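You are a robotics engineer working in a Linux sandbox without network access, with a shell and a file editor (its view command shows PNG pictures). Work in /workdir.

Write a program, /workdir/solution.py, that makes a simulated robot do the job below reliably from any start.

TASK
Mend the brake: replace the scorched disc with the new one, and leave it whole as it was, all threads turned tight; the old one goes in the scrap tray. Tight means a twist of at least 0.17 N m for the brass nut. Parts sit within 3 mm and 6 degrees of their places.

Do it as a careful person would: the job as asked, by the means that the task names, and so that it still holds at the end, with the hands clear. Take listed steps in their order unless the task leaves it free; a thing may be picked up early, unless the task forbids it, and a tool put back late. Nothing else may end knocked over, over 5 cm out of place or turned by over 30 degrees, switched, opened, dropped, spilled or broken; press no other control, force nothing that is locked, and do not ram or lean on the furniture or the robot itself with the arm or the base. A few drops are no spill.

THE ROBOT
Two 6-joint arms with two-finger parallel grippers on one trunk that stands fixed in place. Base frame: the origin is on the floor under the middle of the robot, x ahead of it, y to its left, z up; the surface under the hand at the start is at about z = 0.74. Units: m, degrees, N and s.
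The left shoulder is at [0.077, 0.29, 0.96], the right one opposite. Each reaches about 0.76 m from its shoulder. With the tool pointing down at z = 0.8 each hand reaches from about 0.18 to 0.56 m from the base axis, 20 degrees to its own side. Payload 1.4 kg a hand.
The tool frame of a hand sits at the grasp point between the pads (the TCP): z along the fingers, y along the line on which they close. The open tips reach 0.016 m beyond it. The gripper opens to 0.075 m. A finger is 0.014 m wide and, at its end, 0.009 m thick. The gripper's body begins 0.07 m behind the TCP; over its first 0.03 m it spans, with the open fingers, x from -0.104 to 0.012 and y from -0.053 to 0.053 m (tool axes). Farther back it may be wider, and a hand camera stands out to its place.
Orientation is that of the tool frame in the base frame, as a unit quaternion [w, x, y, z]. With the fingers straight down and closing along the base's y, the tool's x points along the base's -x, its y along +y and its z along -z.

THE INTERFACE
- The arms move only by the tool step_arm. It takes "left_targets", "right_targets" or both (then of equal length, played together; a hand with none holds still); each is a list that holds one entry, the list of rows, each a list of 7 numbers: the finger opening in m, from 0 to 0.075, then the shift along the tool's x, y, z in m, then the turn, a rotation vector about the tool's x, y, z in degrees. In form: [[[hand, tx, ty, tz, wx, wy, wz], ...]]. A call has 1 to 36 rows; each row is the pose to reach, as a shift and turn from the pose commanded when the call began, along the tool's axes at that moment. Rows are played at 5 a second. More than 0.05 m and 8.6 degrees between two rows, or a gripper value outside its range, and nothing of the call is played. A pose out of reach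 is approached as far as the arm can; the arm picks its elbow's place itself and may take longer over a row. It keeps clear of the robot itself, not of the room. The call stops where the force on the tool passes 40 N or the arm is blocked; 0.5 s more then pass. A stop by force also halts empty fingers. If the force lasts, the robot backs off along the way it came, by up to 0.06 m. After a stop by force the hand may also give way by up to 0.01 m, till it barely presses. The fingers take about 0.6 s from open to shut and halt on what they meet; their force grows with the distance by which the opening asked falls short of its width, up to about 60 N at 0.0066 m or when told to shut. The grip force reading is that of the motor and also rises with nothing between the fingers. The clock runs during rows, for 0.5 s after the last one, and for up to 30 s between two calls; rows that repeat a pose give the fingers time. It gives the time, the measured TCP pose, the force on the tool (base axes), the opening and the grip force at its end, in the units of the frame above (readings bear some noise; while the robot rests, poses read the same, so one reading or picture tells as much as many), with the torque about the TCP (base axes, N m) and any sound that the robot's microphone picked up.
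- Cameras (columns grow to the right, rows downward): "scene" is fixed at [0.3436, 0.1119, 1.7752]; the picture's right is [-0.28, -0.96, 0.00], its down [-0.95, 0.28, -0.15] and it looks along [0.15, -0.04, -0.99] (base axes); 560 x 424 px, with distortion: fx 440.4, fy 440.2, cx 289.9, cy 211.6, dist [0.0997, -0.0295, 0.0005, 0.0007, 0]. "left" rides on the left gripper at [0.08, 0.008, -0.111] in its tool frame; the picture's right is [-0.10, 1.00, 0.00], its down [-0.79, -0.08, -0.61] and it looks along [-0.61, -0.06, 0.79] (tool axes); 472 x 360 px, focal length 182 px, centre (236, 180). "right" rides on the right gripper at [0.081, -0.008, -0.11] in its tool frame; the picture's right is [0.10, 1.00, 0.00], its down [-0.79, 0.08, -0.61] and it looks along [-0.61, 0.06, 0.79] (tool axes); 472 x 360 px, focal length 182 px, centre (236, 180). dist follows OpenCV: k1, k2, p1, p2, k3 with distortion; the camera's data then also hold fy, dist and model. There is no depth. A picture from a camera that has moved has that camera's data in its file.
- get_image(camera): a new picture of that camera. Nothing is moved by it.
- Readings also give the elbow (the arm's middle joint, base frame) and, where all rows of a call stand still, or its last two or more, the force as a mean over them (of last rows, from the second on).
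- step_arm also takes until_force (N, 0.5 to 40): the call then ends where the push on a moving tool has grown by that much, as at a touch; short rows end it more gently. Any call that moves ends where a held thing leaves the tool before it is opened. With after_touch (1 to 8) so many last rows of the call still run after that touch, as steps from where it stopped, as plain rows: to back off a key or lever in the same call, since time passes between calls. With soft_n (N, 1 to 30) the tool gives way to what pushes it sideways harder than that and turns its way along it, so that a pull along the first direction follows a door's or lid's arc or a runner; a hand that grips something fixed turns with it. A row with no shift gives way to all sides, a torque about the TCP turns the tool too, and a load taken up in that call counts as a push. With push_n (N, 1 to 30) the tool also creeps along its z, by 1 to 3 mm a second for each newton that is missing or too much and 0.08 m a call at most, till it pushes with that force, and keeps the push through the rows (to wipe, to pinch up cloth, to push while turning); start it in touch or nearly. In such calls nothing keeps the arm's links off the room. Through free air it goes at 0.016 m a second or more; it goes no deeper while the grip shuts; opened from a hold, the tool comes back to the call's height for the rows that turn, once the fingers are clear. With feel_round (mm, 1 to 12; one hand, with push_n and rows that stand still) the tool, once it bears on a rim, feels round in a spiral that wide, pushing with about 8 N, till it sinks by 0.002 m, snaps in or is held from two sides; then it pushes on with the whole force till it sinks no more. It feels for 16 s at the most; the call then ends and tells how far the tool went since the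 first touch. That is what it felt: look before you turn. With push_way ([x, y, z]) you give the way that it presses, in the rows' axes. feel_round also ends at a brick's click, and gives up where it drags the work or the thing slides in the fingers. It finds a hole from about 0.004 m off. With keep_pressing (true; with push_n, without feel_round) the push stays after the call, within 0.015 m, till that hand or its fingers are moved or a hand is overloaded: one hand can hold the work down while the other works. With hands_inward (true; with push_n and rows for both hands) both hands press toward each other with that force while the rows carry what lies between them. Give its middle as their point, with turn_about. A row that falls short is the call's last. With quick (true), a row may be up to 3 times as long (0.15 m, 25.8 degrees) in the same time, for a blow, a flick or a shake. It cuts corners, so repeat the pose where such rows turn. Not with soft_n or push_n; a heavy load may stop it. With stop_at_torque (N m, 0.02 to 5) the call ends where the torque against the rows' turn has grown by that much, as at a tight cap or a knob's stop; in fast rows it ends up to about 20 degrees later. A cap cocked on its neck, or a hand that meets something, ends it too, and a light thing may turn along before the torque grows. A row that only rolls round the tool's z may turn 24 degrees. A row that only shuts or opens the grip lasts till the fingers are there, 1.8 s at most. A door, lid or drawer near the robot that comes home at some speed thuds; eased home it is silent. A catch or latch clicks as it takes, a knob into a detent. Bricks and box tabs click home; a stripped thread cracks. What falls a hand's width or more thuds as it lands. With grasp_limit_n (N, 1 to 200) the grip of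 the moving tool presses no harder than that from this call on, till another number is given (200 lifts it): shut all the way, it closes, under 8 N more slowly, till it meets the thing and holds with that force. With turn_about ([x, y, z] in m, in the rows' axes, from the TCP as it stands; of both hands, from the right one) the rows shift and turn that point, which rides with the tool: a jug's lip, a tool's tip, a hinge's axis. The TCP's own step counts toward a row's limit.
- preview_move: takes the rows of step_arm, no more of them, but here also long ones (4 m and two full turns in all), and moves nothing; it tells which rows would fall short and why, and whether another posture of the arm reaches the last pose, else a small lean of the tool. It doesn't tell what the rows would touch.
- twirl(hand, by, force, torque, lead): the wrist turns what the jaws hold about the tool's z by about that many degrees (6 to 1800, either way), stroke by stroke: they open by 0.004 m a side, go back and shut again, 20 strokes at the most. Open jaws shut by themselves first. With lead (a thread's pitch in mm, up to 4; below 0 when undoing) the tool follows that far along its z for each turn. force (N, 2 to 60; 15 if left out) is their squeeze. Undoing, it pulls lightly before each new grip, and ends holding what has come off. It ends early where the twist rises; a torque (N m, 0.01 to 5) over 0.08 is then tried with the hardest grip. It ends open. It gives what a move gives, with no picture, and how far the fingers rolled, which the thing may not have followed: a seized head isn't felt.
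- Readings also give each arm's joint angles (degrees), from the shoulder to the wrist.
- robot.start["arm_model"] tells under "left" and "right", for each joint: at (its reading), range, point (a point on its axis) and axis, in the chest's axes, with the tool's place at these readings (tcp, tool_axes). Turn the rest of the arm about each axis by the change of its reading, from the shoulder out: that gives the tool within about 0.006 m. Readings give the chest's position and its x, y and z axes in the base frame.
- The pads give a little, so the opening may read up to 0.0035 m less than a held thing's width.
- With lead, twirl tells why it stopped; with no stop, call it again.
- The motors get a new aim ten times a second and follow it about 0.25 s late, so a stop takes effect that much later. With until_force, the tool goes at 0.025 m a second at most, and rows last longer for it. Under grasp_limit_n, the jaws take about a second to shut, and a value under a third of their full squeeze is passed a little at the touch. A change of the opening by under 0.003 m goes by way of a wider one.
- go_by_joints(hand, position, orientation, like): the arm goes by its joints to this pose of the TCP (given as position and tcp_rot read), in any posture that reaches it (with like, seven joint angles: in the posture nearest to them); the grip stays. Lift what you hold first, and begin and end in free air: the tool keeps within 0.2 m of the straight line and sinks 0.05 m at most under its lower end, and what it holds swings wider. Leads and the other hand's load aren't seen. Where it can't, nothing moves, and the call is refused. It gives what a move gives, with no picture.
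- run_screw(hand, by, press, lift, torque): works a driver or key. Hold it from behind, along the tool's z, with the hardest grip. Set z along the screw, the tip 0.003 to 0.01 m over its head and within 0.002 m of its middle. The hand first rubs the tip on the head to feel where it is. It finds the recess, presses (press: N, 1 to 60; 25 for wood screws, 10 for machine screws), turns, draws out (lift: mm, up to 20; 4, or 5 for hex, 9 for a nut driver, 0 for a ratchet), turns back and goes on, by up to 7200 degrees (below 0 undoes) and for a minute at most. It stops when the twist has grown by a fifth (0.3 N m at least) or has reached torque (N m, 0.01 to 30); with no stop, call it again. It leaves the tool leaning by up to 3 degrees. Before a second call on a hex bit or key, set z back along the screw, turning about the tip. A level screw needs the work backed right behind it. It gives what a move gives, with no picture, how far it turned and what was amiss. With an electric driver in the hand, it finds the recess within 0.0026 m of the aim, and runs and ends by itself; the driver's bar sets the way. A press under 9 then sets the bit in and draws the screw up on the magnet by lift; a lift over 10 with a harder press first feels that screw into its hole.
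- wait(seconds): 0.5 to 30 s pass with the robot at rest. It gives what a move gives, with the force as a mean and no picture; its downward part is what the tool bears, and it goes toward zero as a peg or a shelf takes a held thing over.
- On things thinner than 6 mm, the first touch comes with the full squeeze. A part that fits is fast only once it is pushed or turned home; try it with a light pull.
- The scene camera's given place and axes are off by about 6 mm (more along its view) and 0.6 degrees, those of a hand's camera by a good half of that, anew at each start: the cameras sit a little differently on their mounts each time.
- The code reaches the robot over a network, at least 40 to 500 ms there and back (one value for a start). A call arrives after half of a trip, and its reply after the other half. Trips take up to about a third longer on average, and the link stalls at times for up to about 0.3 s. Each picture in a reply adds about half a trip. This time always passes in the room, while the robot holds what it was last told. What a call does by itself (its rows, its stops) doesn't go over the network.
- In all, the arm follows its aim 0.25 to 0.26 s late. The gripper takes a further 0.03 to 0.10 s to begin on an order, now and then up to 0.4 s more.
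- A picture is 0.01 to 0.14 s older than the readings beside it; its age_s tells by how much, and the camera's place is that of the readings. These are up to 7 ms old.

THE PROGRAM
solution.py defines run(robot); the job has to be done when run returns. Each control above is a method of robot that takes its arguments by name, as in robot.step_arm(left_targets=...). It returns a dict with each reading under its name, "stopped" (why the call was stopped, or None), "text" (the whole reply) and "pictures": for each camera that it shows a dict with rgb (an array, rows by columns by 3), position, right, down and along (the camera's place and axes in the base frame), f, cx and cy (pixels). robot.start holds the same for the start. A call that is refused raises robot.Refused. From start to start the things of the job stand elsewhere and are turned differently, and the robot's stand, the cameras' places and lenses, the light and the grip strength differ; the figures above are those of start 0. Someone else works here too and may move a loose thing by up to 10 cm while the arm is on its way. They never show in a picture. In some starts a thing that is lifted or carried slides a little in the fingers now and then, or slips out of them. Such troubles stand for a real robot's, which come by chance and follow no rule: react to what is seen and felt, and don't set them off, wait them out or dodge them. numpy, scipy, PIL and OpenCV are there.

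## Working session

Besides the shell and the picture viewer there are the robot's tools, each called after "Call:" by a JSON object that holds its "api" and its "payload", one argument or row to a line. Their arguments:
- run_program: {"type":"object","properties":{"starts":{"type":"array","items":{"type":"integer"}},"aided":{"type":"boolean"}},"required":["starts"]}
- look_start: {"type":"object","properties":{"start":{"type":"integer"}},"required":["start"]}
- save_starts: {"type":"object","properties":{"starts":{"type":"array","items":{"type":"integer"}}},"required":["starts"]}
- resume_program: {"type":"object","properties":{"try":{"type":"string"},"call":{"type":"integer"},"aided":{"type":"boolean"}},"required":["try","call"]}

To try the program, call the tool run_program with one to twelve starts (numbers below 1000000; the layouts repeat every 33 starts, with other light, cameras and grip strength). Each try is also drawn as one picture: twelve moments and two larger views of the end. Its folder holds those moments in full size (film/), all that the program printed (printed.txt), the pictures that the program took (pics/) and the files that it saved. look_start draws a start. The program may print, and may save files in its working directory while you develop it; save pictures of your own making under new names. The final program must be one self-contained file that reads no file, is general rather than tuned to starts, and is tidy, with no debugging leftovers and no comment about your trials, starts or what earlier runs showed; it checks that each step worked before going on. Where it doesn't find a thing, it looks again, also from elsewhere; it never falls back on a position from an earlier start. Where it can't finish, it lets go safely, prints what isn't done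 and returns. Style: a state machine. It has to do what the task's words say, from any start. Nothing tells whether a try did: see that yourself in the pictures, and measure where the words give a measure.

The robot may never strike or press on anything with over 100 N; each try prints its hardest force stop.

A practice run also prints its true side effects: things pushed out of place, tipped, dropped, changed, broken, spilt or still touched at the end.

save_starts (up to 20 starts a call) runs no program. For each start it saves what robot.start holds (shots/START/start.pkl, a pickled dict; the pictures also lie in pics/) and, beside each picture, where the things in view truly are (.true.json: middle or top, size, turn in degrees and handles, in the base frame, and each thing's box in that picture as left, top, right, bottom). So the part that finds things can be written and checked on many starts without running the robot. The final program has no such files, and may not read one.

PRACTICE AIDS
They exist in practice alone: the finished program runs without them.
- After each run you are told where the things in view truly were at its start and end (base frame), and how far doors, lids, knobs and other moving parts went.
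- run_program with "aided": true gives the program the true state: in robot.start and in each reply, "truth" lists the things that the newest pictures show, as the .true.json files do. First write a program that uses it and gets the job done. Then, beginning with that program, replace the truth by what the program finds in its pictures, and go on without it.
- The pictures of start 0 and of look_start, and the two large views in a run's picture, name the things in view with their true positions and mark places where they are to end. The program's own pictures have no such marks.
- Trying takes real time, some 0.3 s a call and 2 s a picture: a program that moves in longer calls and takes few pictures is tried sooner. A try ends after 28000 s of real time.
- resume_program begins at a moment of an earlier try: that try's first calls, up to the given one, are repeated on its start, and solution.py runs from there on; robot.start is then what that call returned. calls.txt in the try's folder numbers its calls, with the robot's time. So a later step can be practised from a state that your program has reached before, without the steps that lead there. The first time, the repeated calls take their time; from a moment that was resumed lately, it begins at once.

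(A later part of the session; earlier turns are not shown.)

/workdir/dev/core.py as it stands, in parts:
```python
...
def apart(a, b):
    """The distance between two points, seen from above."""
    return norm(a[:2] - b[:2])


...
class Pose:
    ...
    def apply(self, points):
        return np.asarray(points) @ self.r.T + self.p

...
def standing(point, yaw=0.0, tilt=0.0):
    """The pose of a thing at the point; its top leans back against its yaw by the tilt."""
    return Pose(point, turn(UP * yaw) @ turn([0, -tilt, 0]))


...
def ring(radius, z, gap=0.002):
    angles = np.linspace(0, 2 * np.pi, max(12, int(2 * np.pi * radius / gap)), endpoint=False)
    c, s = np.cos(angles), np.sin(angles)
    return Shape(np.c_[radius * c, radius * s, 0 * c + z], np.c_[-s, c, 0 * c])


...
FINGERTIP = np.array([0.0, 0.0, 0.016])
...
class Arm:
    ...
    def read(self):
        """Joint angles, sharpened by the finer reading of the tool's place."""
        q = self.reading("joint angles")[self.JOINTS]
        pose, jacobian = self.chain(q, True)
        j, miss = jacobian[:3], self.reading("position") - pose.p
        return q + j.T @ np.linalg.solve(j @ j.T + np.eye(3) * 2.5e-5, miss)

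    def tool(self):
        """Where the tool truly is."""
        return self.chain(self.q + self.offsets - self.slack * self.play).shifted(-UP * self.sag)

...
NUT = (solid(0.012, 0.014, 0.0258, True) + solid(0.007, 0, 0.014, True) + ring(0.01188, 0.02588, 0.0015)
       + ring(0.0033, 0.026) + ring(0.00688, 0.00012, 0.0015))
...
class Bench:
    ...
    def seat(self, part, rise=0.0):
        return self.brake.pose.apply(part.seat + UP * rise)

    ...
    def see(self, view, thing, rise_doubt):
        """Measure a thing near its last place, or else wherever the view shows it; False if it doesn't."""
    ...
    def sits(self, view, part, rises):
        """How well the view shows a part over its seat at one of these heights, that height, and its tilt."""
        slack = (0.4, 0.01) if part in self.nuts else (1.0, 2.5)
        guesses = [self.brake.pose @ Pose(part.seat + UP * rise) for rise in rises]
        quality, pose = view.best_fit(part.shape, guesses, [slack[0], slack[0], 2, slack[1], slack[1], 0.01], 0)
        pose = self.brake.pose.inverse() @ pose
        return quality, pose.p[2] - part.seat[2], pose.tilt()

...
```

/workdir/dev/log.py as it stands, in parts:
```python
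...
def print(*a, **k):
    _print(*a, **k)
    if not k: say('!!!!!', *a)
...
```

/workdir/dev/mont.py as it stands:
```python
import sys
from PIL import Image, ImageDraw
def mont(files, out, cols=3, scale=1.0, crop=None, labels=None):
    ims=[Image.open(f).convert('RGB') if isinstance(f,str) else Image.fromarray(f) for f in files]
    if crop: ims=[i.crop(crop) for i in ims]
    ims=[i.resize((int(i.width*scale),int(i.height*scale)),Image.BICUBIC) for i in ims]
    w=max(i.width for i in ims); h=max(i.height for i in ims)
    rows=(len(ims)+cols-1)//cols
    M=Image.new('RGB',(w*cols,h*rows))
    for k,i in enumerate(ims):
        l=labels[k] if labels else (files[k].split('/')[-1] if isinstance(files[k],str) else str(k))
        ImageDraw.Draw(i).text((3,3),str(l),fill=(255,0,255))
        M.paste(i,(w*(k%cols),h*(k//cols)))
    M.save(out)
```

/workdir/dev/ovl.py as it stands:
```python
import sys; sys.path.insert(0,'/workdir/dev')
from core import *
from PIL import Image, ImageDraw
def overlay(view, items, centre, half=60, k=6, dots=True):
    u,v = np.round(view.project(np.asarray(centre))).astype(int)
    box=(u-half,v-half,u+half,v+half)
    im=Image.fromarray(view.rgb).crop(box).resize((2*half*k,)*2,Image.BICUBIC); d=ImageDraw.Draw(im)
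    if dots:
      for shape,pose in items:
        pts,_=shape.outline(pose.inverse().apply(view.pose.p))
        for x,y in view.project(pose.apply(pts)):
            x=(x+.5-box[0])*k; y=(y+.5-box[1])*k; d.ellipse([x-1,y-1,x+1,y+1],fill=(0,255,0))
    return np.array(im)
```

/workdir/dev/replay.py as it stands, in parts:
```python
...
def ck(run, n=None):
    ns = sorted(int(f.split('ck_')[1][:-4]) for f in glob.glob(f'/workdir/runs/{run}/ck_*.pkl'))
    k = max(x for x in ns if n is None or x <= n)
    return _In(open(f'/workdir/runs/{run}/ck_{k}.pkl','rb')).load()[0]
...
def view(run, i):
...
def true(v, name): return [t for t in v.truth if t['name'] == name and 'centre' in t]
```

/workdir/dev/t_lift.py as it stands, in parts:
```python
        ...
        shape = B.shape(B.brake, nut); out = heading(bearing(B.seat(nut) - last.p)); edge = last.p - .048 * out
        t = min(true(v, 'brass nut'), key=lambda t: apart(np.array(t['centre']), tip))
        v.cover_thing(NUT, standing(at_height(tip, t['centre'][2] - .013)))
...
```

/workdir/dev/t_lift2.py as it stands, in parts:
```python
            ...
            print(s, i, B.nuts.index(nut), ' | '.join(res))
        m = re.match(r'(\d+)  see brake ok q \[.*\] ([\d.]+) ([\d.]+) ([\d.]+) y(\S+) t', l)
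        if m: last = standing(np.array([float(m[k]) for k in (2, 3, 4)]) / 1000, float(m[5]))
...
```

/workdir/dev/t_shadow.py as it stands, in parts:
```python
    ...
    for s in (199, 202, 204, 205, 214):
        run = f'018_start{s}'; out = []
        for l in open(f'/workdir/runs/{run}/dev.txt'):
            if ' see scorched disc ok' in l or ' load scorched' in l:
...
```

```bash
cd /workdir/dev; export OMP_NUM_THREADS=1; cat > t_sit.py <<'EOF'
from replay import *
import re
NUT2 = NUT + ring(0.01188, 0.01412, 0.0015) + ring(0.0033, 0)
for s in (199, 202, 204, 211, 214, 227):
    run = f'018_start{s}'; txt = open(f'/workdir/runs/{run}/dev.txt').read().split('\n'); last = None; Q = []
    for l in txt:
        m = re.match(r'(\d+)  see brake ok q \[.*\] ([\d.]+) ([\d.]+) ([\d.]+) y(\S+) t', l)
        if m: last = standing(np.array([float(m[k]) for k in (2, 3, 4)]) / 1000, float(m[5]))
        m = re.match(r'(\d+)  (lift|sits nut)', l)
        if not m or (m[2] != 'lift' and int(m[1]) % 5): continue
        i = int(m[1]); v = view(run, i); B = ck(run, i).bench; B.brake.pose = last
        tip = v.tool.apply(FINGERTIP); nut = min(B.nuts, key=lambda n: apart(B.seat(n), tip)); nut.fitted = False
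        t = min(true(v, 'brass nut'), key=lambda t: apart(np.array(t['centre']), tip))
        if m[2] == 'lift':
            if t['centre'][2] > .8085: continue
            ok = B.see(v, B.brake, 1.2); out = []
            for sh in (NUT, NUT2): nut.shape = sh; q, r, _ = B.sits(v, nut, (.006, .008)); out.append('%.2f %.1f' % (q, r * 1000))
            print(s, i, B.nuts.index(nut), 'true rise %.0f' % ((t['centre'][2] - .798) * 1000), ok, out)
        else:
            c = float(l.split()[-1]) / 1000; row = []
            for sh in (NUT, NUT2): nut.shape = sh; q, r, _ = B.sits(v, nut, (c,)); row += [q, (r - c) * 1000]
            Q.append(row)
    print('   open: ', len(Q), np.mean(Q, 0).round(2), np.std(Q, 0).round(2))
EOF
python3 t_sit.py
```

```text
199 274 2 true rise 10 True ['0.78 10.0', '0.80 10.1']
   open:  16 [ 0.71 -0.27  0.72 -0.25] [0.06 0.78 0.06 0.81]
202 82 0 true rise 7 True ['0.70 7.6', '0.68 7.6']
202 234 2 true rise 8 True ['0.77 8.2', '0.76 8.3']
202 242 2 true rise 7 True ['0.78 7.3', '0.75 7.4']
202 418 2 true rise 6 True ['0.90 6.0', '0.87 6.0']
202 421 2 true rise 6 True ['0.89 6.0', '0.88 6.0']
202 423 2 true rise 6 True ['0.89 6.2', '0.87 6.2']
202 519 1 true rise 6 True ['0.77 6.1', '0.74 6.1']
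202 593 0 true rise 6 True ['0.79 6.1', '0.78 6.1']
   open:  19 [0.71 0.06 0.73 0.08] [0.05 0.96 0.05 0.99]
204 457 2 true rise 7 True ['0.87 5.9', '0.86 5.9']
   open:  15 [ 0.72 -0.02  0.74 -0.  ] [0.05 0.93 0.05 0.95]
   open:  10 [ 0.73 -0.09  0.75 -0.02] [0.08 0.9  0.08 1.  ]
214 160 1 true rise 10 True ['0.68 9.4', '0.66 9.5']
   open:  21 [0.71 0.05 0.72 0.07] [0.06 0.82 0.07 0.85]
227 80 0 true rise 9 True ['0.62 8.4', '0.62 8.5']
227 147 1 true rise 10 True ['0.71 9.3', '0.69 9.3']
   open:  6 [0.61 0.8  0.61 0.83] [0.21 0.12 0.22 0.12]
```

```bash
cd /workdir; ls; ls src dev; wc -l src/*.py; cat dev/build.sh
```

```text
__pycache__
dev
old
pics
runs
shots
solution.py
src
src_bak_ctx_1540
start0
dev:
base.py
base2.py
build.sh
core.py
e1.py
e10.py
e2.py
e3.py
e4.py
e4b.py
e5.py
e6.py
e7.py
e8.py
e9.py
fit0.py
jt.py
kin.py
lay.py
log.py
mkset.py
mkv.py
mock.py
mont.py
ov.py
ovl.py
plot.py
replay.py
seg.sh
sub.py
t1.py
t2.py
t3.py
t4.py
t5.py
t6.py
t7.py
t_ac.py
t_b.py
t_bare.py
t_c.py
t_cnt.py
t_cor.py
t_disc.py
t_drop.py
t_e2.py
t_el.py
t_err.py
t_gain.py
t_gam.py
t_gam2.py
t_hex.py
t_ik.py
t_lag.py
t_lag2.py
t_lag3.py
t_lag4.py
t_lag5.py
t_lag6.py
t_lag7.py
t_lift.py
t_lift2.py
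t_mod.py
t_pull.py
t_q.py
t_reach.py
t_reach2.py
t_seq.py
t_set.py
t_shadow.py
t_sit.py
t_stick.py
t_tray.py
t_tray2.py
t_tray3.py
t_tray4.py
t_tray5.py
t_trim.py
t_yaw.py
v.py
views.py
x_stat.py
x_survey.py
x_tq.py
x_trim.py

src:
a_head.py
b_vision.py
c_arm.py
d_parts.py
e_bench.py
f_hand.py
g_nuts.py
h_job.py
   95 src/a_head.py
  256 src/b_vision.py
  256 src/c_arm.py
   98 src/d_parts.py
  163 src/e_bench.py
  281 src/f_hand.py
  160 src/g_nuts.py
  184 src/h_job.py
 1493 total
#!/bin/sh
cd /workdir; cat src/*.py > dev/core.py; cat dev/core.py "$@" > solution.py; python3 -m py_compile solution.py; date
```

```bash
cd /workdir/src; cat a_head.py b_*.py c_*.py
```

```text
"""Mend the joint brake: swap the scorched disc for the new one and close the brake again.

The hand cameras are the measuring tools. Things are spotted by their colour and measured by fitting
their outlines; the same outlines calibrate the arms. A state machine picks each step from where the
parts are, so a step that goes wrong is cleared up and then taken again.
"""
import itertools
import re
from collections import Counter
from dataclasses import dataclass

import cv2
import numpy as np
from scipy.optimize import least_squares
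from scipy.spatial.transform import Rotation

UP = np.array([0.0, 0.0, 1.0])
TABLE = 0.74


class Trouble(Exception):
    """A step that could not be brought to its end."""


def turn(vector):
    """Rotation matrix of a rotation vector in degrees."""
    return Rotation.from_rotvec(np.asarray(vector, float), degrees=True).as_matrix()


def turn_of(matrix):
    """Rotation vector, in degrees, of a rotation matrix."""
    return Rotation.from_matrix(matrix).as_rotvec(degrees=True)


def heading(degrees):
    return np.array([np.cos(np.radians(degrees)), np.sin(np.radians(degrees)), 0.0])


def bearing(vector):
    return float(np.degrees(np.arctan2(vector[1], vector[0])))


def wrap(degrees, period=360.0):
    return (degrees + period / 2) % period - period / 2


def norm(vector):
    return float(np.linalg.norm(vector))


def apart(a, b):
    """The distance between two points, seen from above."""
    return norm(a[:2] - b[:2])


def at_height(point, z):
    return np.array([point[0], point[1], z])


class Pose:
    """A place p and axes r (as columns)."""

    def __init__(self, p=(0, 0, 0), r=np.eye(3)):
        self.p, self.r = np.array(p, float), np.array(r, float)

    def __matmul__(self, other):
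        return Pose(self.p + self.r @ other.p, self.r @ other.r)

    def inverse(self):
        return Pose(-self.r.T @ self.p, self.r.T)

    def apply(self, points):
        return np.asarray(points) @ self.r.T + self.p

    def shifted(self, shift):
        return Pose(self.p + shift, self.r)

    def nudged(self, step, pivot=None):
        """Turned by step[3:] (degrees) about the pivot, then shifted by step[:3]."""
        pivot, r = self.p if pivot is None else pivot, turn(step[3:])
        return Pose(pivot + r @ (self.p - pivot) + step[:3], r @ self.r)

    def step_to(self, other):
        return np.r_[other.p - self.p, turn_of(other.r @ self.r.T)]

    def yaw(self):
        return bearing(self.r[:, 1]) - 90

    def tilt(self):
        return float(np.degrees(np.arccos(np.clip(self.r[2, 2], -1, 1))))


def standing(point, yaw=0.0, tilt=0.0):
    """The pose of a thing at the point; its top leans back against its yaw by the tilt."""
    return Pose(point, turn(UP * yaw) @ turn([0, -tilt, 0]))


# ---------------------------------------------------------------- seeing

FINGER = np.array([[7, 15.9, -35], [7, 11.7, -25], [7, 7.4, -15], [7, 5.7, -8], [7, 4.3, 0], [7, 2.9, 8],
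                   [7, 1.5, 14.3], [7, 0, 14.3], [-5, 0, 14.3], [-12, 0, 7], [-20, 0, -3.2],
                   [-35, 0, -27.3], [-50, 0, -48.2]]) / 1000
OPPONENTS = np.float32([[30, 60, 10], [90, -120, 30], [35, 75, -110]])
CELL = 0.002
GRID = np.stack(np.broadcast_arrays(np.arange(0.18, 0.82, CELL)[:, None], np.arange(-0.46, 0.56, CELL), 0.0), -1)


def picture_pose(picture):
    return Pose(picture["position"], turn(turn_of(np.array([picture[k] for k in ("right", "down", "along")]).T)))


class Shape:
    """The edges and the upright solid cylinders (x, y, radius, foot, top) of a thing.

    An edge is a point, its tangent, and the side from which it shows (zero if from all).
    The contrast tells how much light, red and yellow count in finding the edges in a picture.
    """

    contrast = (1.0, 1.5, 1.5)

    def __init__(self, points=np.zeros((0, 3)), tangents=np.zeros((0, 3)), sides=0, solids=(), walls=()):
        self.points, self.tangents, self.sides = points, tangents, sides + 0 * points
        self.solids, self.walls = list(solids), list(walls)

    def __add__(self, other):
        return Shape(np.vstack([self.points, other.points]), np.vstack([self.tangents, other.tangents]),
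                     np.vstack([self.sides, other.sides]), self.solids + other.solids, self.walls + other.walls)

    def shifted(self, shift):
        step = np.array([shift[0], shift[1], 0, shift[2], shift[2]])
        return Shape(self.points + shift, self.tangents, self.sides, [s + step for s in self.solids],
                     [w + step for w in self.walls])

    def hides(self, points, eye):
        """Which of the points lie behind this thing's solids."""
        ray, hidden = eye - points, np.zeros(len(points), bool)
        a, rise = (ray[:, :2] ** 2).sum(1) + 1e-12, np.where(np.abs(ray[:, 2]) < 1e-9, 1e-9, ray[:, 2])
        for x, y, radius, foot, top in self.solids:
            out = points[:, :2] - [x, y]
            b = (out * ray[:, :2]).sum(1)
            k = b * b - a * ((out * out).sum(1) - (radius - 3e-4) ** 2)
            root = np.sqrt(np.maximum(k, 0))
            u, v = (foot + 2e-4 - points[:, 2]) / rise, (top - 2e-4 - points[:, 2]) / rise
            enter = np.maximum(np.maximum((-b - root) / a, np.minimum(u, v)), 0)
            leave = np.minimum(np.minimum((-b + root) / a, np.maximum(u, v)), 1)
            hidden |= (k > 0) & (leave > enter)
        return hidden

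    def outline(self, eye):
        """The edges seen from the eye, with the walls' silhouettes."""
        showing = ((eye - self.points) * self.sides).sum(1) >= 0
        points, tangents = [self.points[showing]], [self.tangents[showing]]
        for x, y, radius, foot, top in self.walls:
            out, heights = eye - [x, y, eye[2]], np.arange(foot + 0.001, top, 0.0018)[:, None] * UP
            half = np.degrees(np.arccos(min(radius / max(norm(out), 1e-6), 1)))
            for way in (-1, 1):
                points.append([x, y, 0] + radius * heading(bearing(out) + way * half) + heights)
                tangents.append(UP + 0 * heights)
        points, tangents = np.vstack(points), np.vstack(tangents)
        seen = ~self.hides(points, eye)
        return points[seen], tangents[seen]


def ring(radius, z, gap=0.002):
    angles = np.linspace(0, 2 * np.pi, max(12, int(2 * np.pi * radius / gap)), endpoint=False)
    c, s = np.cos(angles), np.sin(angles)
    return Shape(np.c_[radius * c, radius * s, 0 * c + z], np.c_[-s, c, 0 * c])


def far_rim(radius, z):
    """The half of a ring that lies away from the eye."""
    edge = ring(radius, z)
    return Shape(edge.points, edge.tangents, np.cross(UP, edge.tangents))


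def solid(radius, foot, top, wall=False):
    cylinder = np.array([0, 0, radius, foot, top])
    return Shape(solids=[cylinder], walls=[cylinder] if wall else [])


def polyline(corners, gap=0.002):
    shape = Shape()
    for a, b in zip(corners[:-1], corners[1:]):
        count = max(2, int(norm(b - a) / gap))
        shape += Shape(a + (np.arange(count)[:, None] + 0.5) / count * (b - a),
                       np.tile((b - a) / norm(b - a), (count, 1)))
    return shape


def finger_outlines(opening):
    finger = FINGER + [0, opening / 2, 0]
    return finger, finger * [1, -1, 1]


def share_within(plan, known, inner, outer):
    """For each cell of a plan, the share of the known cells in a ring round it that are set."""
    steps = np.arange(-int(outer / CELL), int(outer / CELL) + 1) * CELL
    distance = np.hypot(steps[:, None], steps)
    kernel = np.float32((distance >= inner) & (distance <= outer))
    total, count = (cv2.filter2D(layer, -1, kernel / kernel.sum()) for layer in (plan * known, known))
    return total / np.maximum(count, 0.45)


class View:
    """A hand camera's picture, with the camera's pose and a gain that evens out dull and crisp cameras."""

    def __init__(self, picture, pose, gain=1.0):
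        self.pose, self.focal, self.gain = pose, picture["f"], gain
        self.centre = np.array([picture["cx"], picture["cy"]]) - 0.5
        rgb = picture["rgb"].astype(np.float32) / 255
        self.lab = cv2.cvtColor(rgb, cv2.COLOR_RGB2Lab)
        self.light = cv2.GaussianBlur(rgb ** 2.2 @ OPPONENTS.T, (0, 0), 0.6)
        self.covered = np.zeros(self.lab.shape[:2], np.uint8)

    def project(self, points, camera=None):
        camera = self.pose if camera is None else camera
        local = (points - camera.p) @ camera.r
        return local[..., :2] / np.maximum(local[..., 2:], 1e-3) * self.focal + self.centre

    def slid(self, point, lift, over=0.0):
        """The point, lifted so that what is that far over it stays on its line of sight."""
        ray = point + UP * over - self.pose.p
        return point + ray * lift / ray[2]

    def cover(self, pixels, margin):
        """Leave out the polygon with these corners."""
        corners = [np.round(pixels).astype(np.int32)]
        cv2.fillPoly(self.covered, corners, 1)
        cv2.polylines(self.covered, corners, True, 1, 2 * margin)

    def cover_gripper(self, mount, opening):
        """Leave out the pixels that the hand's own fingers and body fill."""
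        for finger in finger_outlines(opening):
            root = finger[0] + np.array([0, np.sign(finger[0, 1]) * 0.012, -0.02])
            self.cover(self.project(np.vstack([root, finger, [0.007, finger[-1, 1], -0.07]]), mount), 2)
        self.covered[int(self.project(np.array([0.007, 0, -0.056]), mount)[1]) - 2:] = 1

    def cover_thing(self, shape, pose):
        self.cover(cv2.convexHull(np.float32(self.project(pose.apply(shape.points))))[:, 0], 2)

    def paints(self):
        """Masks of the colours on the bench, judged against the blue table and the grey gripper."""
        lab = cv2.GaussianBlur(self.lab, (0, 0), 1.0)
        light, tint = lab[..., 0], lab[..., 1:] / (lab[..., :1] + 16)
        lit = tint[(light > 30) & (self.covered == 0)]
        table = np.median(lit[lit[:, 1] <= np.percentile(lit[:, 1], 25)], 0)
        contrast = np.clip(norm(table - np.median(tint[-85:-15, 195:275], (0, 1))), 0.055, 0.11)
        red, yellow = np.moveaxis((tint - table) / contrast, -1, 0)
        blue = (np.hypot(red, yellow) < 0.65) & (light > 20)
        busy = np.sqrt((np.square(np.gradient(lab, axis=(0, 1)))).sum((0, 3))) / (light + 16)
        plain = blue & (busy < 0.011 + 2 * np.median(busy[blue]))
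        return {"blue": blue, "table": plain, "any": ~plain,
                "yellow": (yellow > 2.6) & (red > -0.15 * yellow) & (red < 0.5 * yellow) & (light > 22),
                "dark": (light < 0.62 * np.median(light[blue])) & (yellow > 1.5) & (red > 0),
                "green": (yellow > 1.8) & (red < -0.2 * yellow),
                "red": (red > 2.8) & (red > 0.7 * yellow)}

    def from_above(self, z, *masks):
        """The masks laid out on the grid at the height z, and last the cells that this view shows."""
        pixels = np.float32(self.project(GRID + UP * z))
        near = np.linalg.norm(GRID + UP * z - self.pose.p, axis=2) < 3.2 * (self.pose.p[2] - z)
        return [cv2.remap(np.float32(mask), pixels, None, cv2.INTER_LINEAR) * near
                for mask in (*masks, self.covered == 0)]

    def spots(self, paint, radius, height):
        """Places, best first, where a patch of that paint and size stands with bare table round it."""
        paints, blur = self.paints(), 0.006 + 0.6 * height
        patch, table, known = self.from_above(TABLE + height / 2, paints[paint], paints["table"])
        score = (share_within(patch, known, 0, radius)
                 * share_within(table, known, radius + blur, radius + blur + 0.014))
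        places = []
        while score.max() > 0.33 and len(places) < 5:
            distance = np.linalg.norm(GRID - GRID.reshape(-1, 3)[score.argmax()], axis=2)
            peak = (distance < radius + blur) & (score > 0.9 * score.max())
            places.append(at_height(GRID[peak].mean(0), TABLE))
            score[distance < 1.5 * radius + blur] = 0
        return places

    def shows(self, pixels):
        height, width = self.covered.shape
        u, v = np.round(pixels[..., 0]).astype(int), np.round(pixels[..., 1]).astype(int)
        inside = (u > 2) & (u < width - 3) & (v > 2) & (v < height - 3)
        return inside & (self.covered[v.clip(0, height - 1), u.clip(0, width - 1)] == 0)

    def edges(self, pixels, normals, reach, contrast):
        """For each pixel, the offset along its normal of the likeliest edge, and that edge's steepness.

        Edges are found in linear light, where the lens's blur doesn't shift them toward their dark side.
        """
        along, across = np.arange(-reach - 0.75, reach + 0.76, 0.25), normals[:, ::-1] * [-1, 1]
        profile = 0
        for side in (-0.8, 0, 0.8):
            grid = (pixels[:, None] + along[:, None] * normals[:, None] + side * across[:, None]).astype(np.float32)
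            profile = profile + cv2.remap(self.light, grid, None, cv2.INTER_CUBIC, borderMode=cv2.BORDER_REPLICATE)
        slope, along = np.linalg.norm((profile[:, 4:] - profile[:, :-4]) * contrast, axis=2) / 3, along[2:-2]
        a, b, c = slope[:, :-2], slope[:, 1:-1], slope[:, 2:]
        steep = b * self.gain / 2.2 * np.maximum(profile[:, 3:-3, 0] / 300, 0.01) ** (1 / 2.2 - 1)
        score = ((b >= c) & (b > a)) * steep / (steep + 4) * np.exp(-0.5 * (along[1:-1] / (0.8 * reach)) ** 2)
        best = np.arange(len(pixels)), score.argmax(1)
        a, b, c = a[best], b[best], c[best]
        offset = along[1:-1][best[1]] + 0.25 * np.clip(0.5 * (a - c) / np.minimum(a - 2 * b + c, -1e-6), -1, 1)
        return offset, (score[best] > 0) * steep[best]

    def visible(self, shape, camera):
        """A shape's edge points in sight, with their pixels and normals."""
        points, tangents = shape.outline(camera.p)
        pixels = self.project(points, camera)
        keep = self.shows(pixels)
        points, pixels = points[keep], pixels[keep]
        way = self.project(points + 1e-4 * tangents[keep], camera) - pixels
        return points, pixels, way[:, ::-1] * [1, -1] / (np.linalg.norm(way, axis=1)[:, None] + 1e-12)

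    def fit(self, shape, guess, spread, pivot, reaches=(6, 5, 4, 3, 2, 1.5, 1.5)):
        """Fit a shape's pose to the edges; spread is the guess's doubt (mm, then degrees about the pivot).

        Returns the share of its outline that lies on edges, and the pose.
        """
        spread, x, pose = np.array(spread) * [0.001, 0.001, 0.001, 1, 1, 1], np.zeros(6), guess
        tiny = np.r_[1e-5, 1e-5, 1e-5, 0.01, 0.01, 0.01]
        for reach in reaches:
            points, pixels, normals = self.visible(shape, pose.inverse() @ self.pose)
            if len(points) < max(12, 0.15 * len(shape.points)):
                return 0.0, pose
            offset, steepness = self.edges(pixels, normals, reach, shape.contrast)
            strength = steepness ** 2 / (steepness ** 2 + 16)
            moved = [self.project(guess.nudged(x + step, pivot).apply(points)) for step in np.diag(tiny)]
            slopes = np.stack([((m - pixels) * normals).sum(1) for m in moved], 1) * (spread / tiny)
            step = np.zeros(6)
            for scale in (0.6, 0.35, 0.2, 0.2, 0.2):
                miss = offset - slopes @ step
                weight = strength / (1 + (miss / (scale * reach)) ** 2) / max(0.8, 0.5 * reach) ** 2
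                step = np.linalg.solve(slopes.T @ (slopes * weight[:, None]) + np.eye(6),
                                       slopes.T @ (weight * offset) - x / spread)
            x = x + step * spread
            pose = guess.nudged(x, pivot)
        return float(np.mean(strength * np.exp(-0.5 * ((offset - slopes @ step) / 0.5) ** 2))), pose

    def best_fit(self, shape, guesses, spread, lift):
        """The best of the fits from these guesses, each pivoting that far above its foot."""
        return max((self.fit(shape, guess, spread, guess.p + UP * lift) for guess in guesses),
                   key=lambda fit: fit[0], default=(0.0, None))


def fit_camera(picture, mount, opening):
    """The camera's true pose on the hand and its gain, from the fingers' outline in its picture."""
    view, fingers = View(picture, mount), finger_outlines(opening)
    hand = view.fit(polyline(fingers[0]) + polyline(fingers[1]), Pose(), [2.5] * 3 + [0.25] * 3, mount.p,
                    (9, 8, 6, 5, 4, 3, 2, 1.5))[1]
    mount = hand.inverse() @ mount
    _, pixels, normals = view.visible(polyline(fingers[0][:8]) + polyline(fingers[1][:8]), mount)
    return mount, 22 / np.clip(np.median(view.edges(pixels, normals, 2, (1, 0, 0))[1]), 11, 27)


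# ---------------------------------------------------------------- the arms

FINGERTIP = np.array([0.0, 0.0, 0.016])


def pinch(point, yaw, pitch):
    """The tool pose with the fingers on both sides of the point and their lowest corners level with it.

    They close level and across the yaw, and point down, leaning toward the yaw by the pitch.
    """
    axes, slope = standing(point, yaw, pitch).r @ np.diag([-1.0, 1.0, -1.0]), abs(np.sin(np.radians(pitch)))
    along = min(0.007, 0.0029 / max(slope, 1e-6))
    return Pose(point + UP * along * slope - axes @ (FINGERTIP + [np.sign(pitch) * (0.007 - along), 0, 0]), axes)


class Link:
    """The robot and its newest readings."""

    def __init__(self, robot):
        self.robot, self.readings, self.text = robot, robot.start, ""

    def call(self, name, **arguments):
        reply = getattr(self.robot, name)(**arguments)
        if "left_position" in reply:
            self.readings, self.text = reply, reply["text"].lower()
        return reply


class Arm:
    """One arm: its kinematics, its calibration, and moves that make up for the joints' friction."""

    JOINTS = [0, 1, 3, 4, 5, 6]
    SCATTER = np.array([0.15, 0.3, 0.5, 0.4, 0.2, 0.2])
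    STIFFNESS = np.array([80.0, 80.0, 80.0, 10.0, 10.0, 10.0])
    SLOWNESS = np.array([0, 0, 0, 0.9, 0.9, 0.9])
    PLAY = np.array([0.14, 0.0, 0.0, 0.0, 0.0, 0.0])

    def __init__(self, link, side):
        start, model = link.robot.start, link.robot.start["arm_model"][side]
        chest = Pose(start["chest position"], np.array(start["chest axes"]).T)
        self.link, self.side = link, side
        self.zero = np.array(model["at"])[self.JOINTS]
        self.limits = np.array(model["range"])[self.JOINTS]
        self.points = chest.apply(np.array(model["point"])[self.JOINTS])
        self.axes = np.array(model["axis"])[self.JOINTS] @ chest.r.T
        self.axes /= np.linalg.norm(self.axes, axis=1)[:, None]
        self.home = chest @ Pose(model["tcp"], turn(turn_of(np.array(model["tool_axes"]).T)))
        self.offsets, self.sag, self.calibrated = np.zeros(6), 0.0, False
        self.play, self.slack = self.PLAY.copy(), np.zeros(6)
        self.opening = 0.075
        self.q = self.read()
        self.command, self.doubt = self.q.copy(), np.full(6, 0.2 ** 2)
        picture = start["pictures"][side]
        mount = self.chain(self.q).inverse() @ picture_pose(picture)
        self.mount, self.gain = fit_camera(picture, mount, self.width())

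    def chain(self, q, jacobian=False):
        """The tool's pose at joint angles q, as the motors would read it."""
        r, t, axes, points = np.eye(3), np.zeros(3), [], []
        for axis, point, step in zip(self.axes, self.points, turn(self.axes * (q - self.zero)[:, None])):
            axes.append(r @ axis)
            points.append(r @ point + t)
            t, r = t + r @ (point - step @ point), r @ step
        pose = Pose(t, r) @ self.home
        if not jacobian:
            return pose
        return pose, np.vstack([np.radians(np.cross(axes, pose.p - points)).T, np.transpose(axes)])

    def reading(self, name):
        return np.array(self.link.readings[f"{self.side}_{name}"])

    def width(self):
        return float(self.reading("opening"))

    def read(self):
        """Joint angles, sharpened by the finer reading of the tool's place."""
        q = self.reading("joint angles")[self.JOINTS]
        pose, jacobian = self.chain(q, True)
        j, miss = jacobian[:3], self.reading("position") - pose.p
        return q + j.T @ np.linalg.solve(j @ j.T + np.eye(3) * 2.5e-5, miss)

    def tool(self):
        """Where the tool truly is."""
        return self.chain(self.q + self.offsets - self.slack * self.play).shifted(-UP * self.sag)

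    def azimuth(self, point):
        return bearing(point - self.points[0])

    def radius(self, point):
        return apart(point, self.points[0])

    def look(self):
        picture = self.link.call("get_image", camera=self.side)["pictures"][self.side]
        view = View(picture, self.tool() @ self.mount, self.gain)
        view.cover_gripper(self.mount, self.width())
        return view

    def solve(self, goal, seed):
        """Joint angles that bring the tool truly to the goal, or None."""
        q, goal = seed + self.offsets, goal.shifted(UP * self.sag)
        scale = np.array([1, 1, 1, 0.003, 0.003, 0.003])
        for _ in range(40):
            pose, jacobian = self.chain(q, True)
            miss, jacobian = pose.step_to(goal) * scale, jacobian * scale[:, None]
            if norm(miss) < 2e-5:
                q = q - self.offsets
                inside = np.all(q > self.limits[:, 0] + 1) and np.all(q < self.limits[:, 1] - 1)
                return q if inside else None
            step = np.linalg.solve(jacobian.T @ jacobian + 1e-9 * np.eye(6), jacobian.T @ miss)
            q += step / max(1.0, np.abs(step).max() / 15)
            q[2] = max(q[2], 20.0)
        return None

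    def reaches(self, goal, elbow=50.0):
        """Whether the goal can be had with a bent elbow and room to spare in every joint."""
        q = self.solve(goal, np.array([self.azimuth(goal.p) * self.axes[0][2], 40.0, 70.0, 50.0, 90.0, 0.0]))
        return q is not None and q[2] > elbow and bool(np.all(np.abs(q - self.limits.mean(1))
                                                              < np.ptp(self.limits, axis=1) / 2 - 6))

    def path(self, poses):
        """Joint angles for a run of true poses; those on the way are drawn in if they lie out of reach."""
        run = [self.q]
        for pose in poses:
            backs = [0] if pose is poses[-1] else np.arange(0, 0.04, 0.005)
            tries = (self.solve(pose.shifted(-back * heading(self.azimuth(pose.p))), run[-1]) for back in backs)
            run.append(next((q for q in tries if q is not None), None))
            if run[-1] is None:
                raise Trouble(f"the {self.side} arm does not reach {np.round(pose.p, 3)}")
        return run[1:]

    @staticmethod
    def friction(q):
        """By how many degrees each joint trails its aim; the shoulder's friction grows with its load."""
        return np.array([0.32, 0.76 + 0.95 * abs(np.sin(np.radians(q[1]))), 0.78, 0.66, 0.62, 0.55])

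    def lead(self, run, force=None):
        """Commands for a run of joint angles: each joint is led by its friction, its play and the force wanted."""
        link, slack, commands = self.q - self.slack * self.play, self.slack.copy(), []
        lag = np.clip(self.command - self.q, -self.friction(self.q), self.friction(self.q))
        for goal in run:
            way = np.where(np.abs(goal - link) > 0.04, np.sign(goal - link), 0.0)
            link = np.where(way != 0, goal, link)
            slack = np.where(way != 0, way, slack)
            lag = np.where(way != 0, way * self.friction(goal), lag)
            commands.append(link + slack * self.play + lag + self.strain(goal, force))
        return list(commands + np.diff(np.array(run + run[-1:]), axis=0) * self.SLOWNESS)

    def strain(self, q, force):
        """How far the joints' aims must lie beyond q for the tool to push with that force."""
        if force is None:
            return 0.0
        return np.degrees(np.degrees(self.chain(q, True)[1][:3]).T @ force / self.STIFFNESS)

    def send(self, commands, opening, free=True, **options):
        """Play joint commands as rows; returns why the arm was stopped, or None."""
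        limit, steps = np.array([0.047, 8.2]) * (2.5 if options.get("quick") else 1), []
        for before, command in zip([self.command] + commands, commands):
            step = self.chain(before).step_to(self.chain(command))
            parts = int(np.ceil(max(norm(step[:3]) / limit[0], norm(step[3:]) / limit[1], 1e-6)))
            steps += [before + (command - before) * k / parts for k in range(1, parts + 1)]
        self.opening, stopped = opening, None
        while steps and not stopped:
            part, steps = steps[:36], steps[36:]
            origin = self.chain(self.command).inverse()
            rows = [[float(v) for v in (opening, *row.p, *turn_of(row.r))]
                    for row in (origin @ self.chain(command) for command in part)]
            stopped = self.link.call("step_arm", **{self.side + "_targets": [rows]}, **options)["stopped"]
            short = re.search(r"out of reach.*?row (\d+)", self.link.text)
            self.track(part[:int(short[1])] if short else part, free and not (steps or stopped or short))
            if stopped or short:
                lag = 0.0 if stopped else np.clip(self.command - self.q, -self.friction(self.q), self.friction(self.q))
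                self.command, self.doubt, stopped = self.q + lag, self.doubt + 1.0, stopped or "out of reach"
        return stopped

    def track(self, commands, free):
        """Keep account of the joints' aims, which a stop leaves in doubt, and of the side where their play lies."""
        expected, travel = self.q, np.zeros(6)
        for command in commands:
            step = np.clip(expected, command - self.friction(command), command + self.friction(command)) - expected
            self.slack = np.clip(self.slack + step / np.maximum(self.play, 0.05), -1, 1)
            travel = np.where(step * travel < 0, 0, travel) + step
            expected = expected + step
        self.q, self.command, self.doubt = self.read(), commands[-1], self.doubt + 0.015 ** 2
        if free:
            miss = (self.q - expected) * (np.abs(travel) > 0.8)
            gain = (miss != 0) * self.doubt / (self.doubt + self.SCATTER ** 2)
            surprise = np.maximum(np.abs((1 - gain) * miss) - 3 * self.SCATTER, 0)
            self.command, self.doubt = self.command + gain * miss, (1 - gain) * self.doubt + (0.2 * surprise) ** 2

    def facing(self, pose):
        """The yaw of a tool pose, counted so that the wrist never has to pass its stop."""
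        return self.azimuth(pose.p) + wrap(pose.yaw() - self.azimuth(pose.p))

    def line(self, start, goal, pace):
        """Poses on the straight way to the goal."""
        swing = UP * (self.facing(goal) - self.facing(start))
        lean = turn_of(turn(-swing) @ goal.r @ start.r.T)
        count = int(np.ceil(max(norm(goal.p - start.p) / pace, np.hypot(norm(swing), norm(lean)) / 7.0, 1e-6)))
        return [Pose(start.p + share * (goal.p - start.p), turn(share * swing) @ turn(share * lean) @ start.r)
                for share in np.arange(1, count + 1) / count]

    def follow(self, poses, opening=None, settle=3, force=None, ease=False, **options):
        """Go along the poses, one to a row; a new opening is made first, and ease takes the force off at the end.

        Returns whether a twist stopped it.
        """
        run = self.path(poses)
        commands = self.lead(run, force)
        first = [] if opening in (None, self.opening) else [self.command]
        last = commands[-1:] * settle + [commands[-1] - self.strain(run[-1], force)] * 2 * ease
        options.setdefault("free", force is None)
        stopped = self.send(first + commands + last, opening if first else self.opening, **options)
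        if stopped and not ("stop_at_torque" in options and "torque" in stopped):
            raise Trouble(f"the {self.side} arm was stopped: {stopped}")
        return bool(stopped)

    def move(self, *goals, pace=0.025, **options):
        """Go through the goals on straight lines."""
        poses = [self.tool()]
        for goal in goals:
            poses += self.line(poses[-1], goal, pace)
        return self.follow(poses[1:], **options)

    def trim(self, goal, tolerance, tries=3):
        """Correct small errors in free air; returns what is left, as a share of the tolerance (2 mm in height)."""
        for left in range(tries, -1, -1):
            error = max(apart(self.tool().p, goal.p) / tolerance, abs(self.tool().p[2] - goal.p[2]) / 0.002)
            if error < 1 or not left:
                return error
            self.move(goal, settle=2)

    def grip(self, opening, force=None):
        """Open or shut the fingers where they are; returns their width."""
        self.send([self.command], opening, free=False, **({} if force is None else {"grasp_limit_n": force}))
        return self.width()

    def calibrate(self, sightings, thing):
        """Fit the joints' offsets to sightings (joints, slack, tool pose in its frame) of one standing thing.

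        Returns that thing's pose and the sightings' mean miss in standard deviations.
        """
        spread = np.r_[0.3, 1.5, 1.5, 5, 4, 5, 0.03, 0.06, 1, 1, 100]
        noise = np.r_[0.0008, 0.0008, 0.0008, 0.25, 0.25, 0.25]
        prior = np.r_[np.zeros(7), self.PLAY[0], thing.p[:2], thing.yaw()]

        def misses(x):
            thing = standing([x[8], x[9], TABLE + x[6]], x[10])
            return np.concatenate([self.chain(q + x[:6] - slack * np.r_[x[7], self.PLAY[1:]]).step_to(thing @ tool)
                                   / noise for q, slack, tool in sightings])

        x = least_squares(lambda x: np.r_[misses(x), (x - prior) / spread], prior, x_scale=spread,
                          loss="soft_l1", f_scale=2).x
        self.offsets, self.sag, self.play[0] = x[:6], x[6], np.clip(x[7], 0.05, 0.3)
        return standing([x[8], x[9], TABLE], x[10]), float(np.abs(misses(x)).mean())
```

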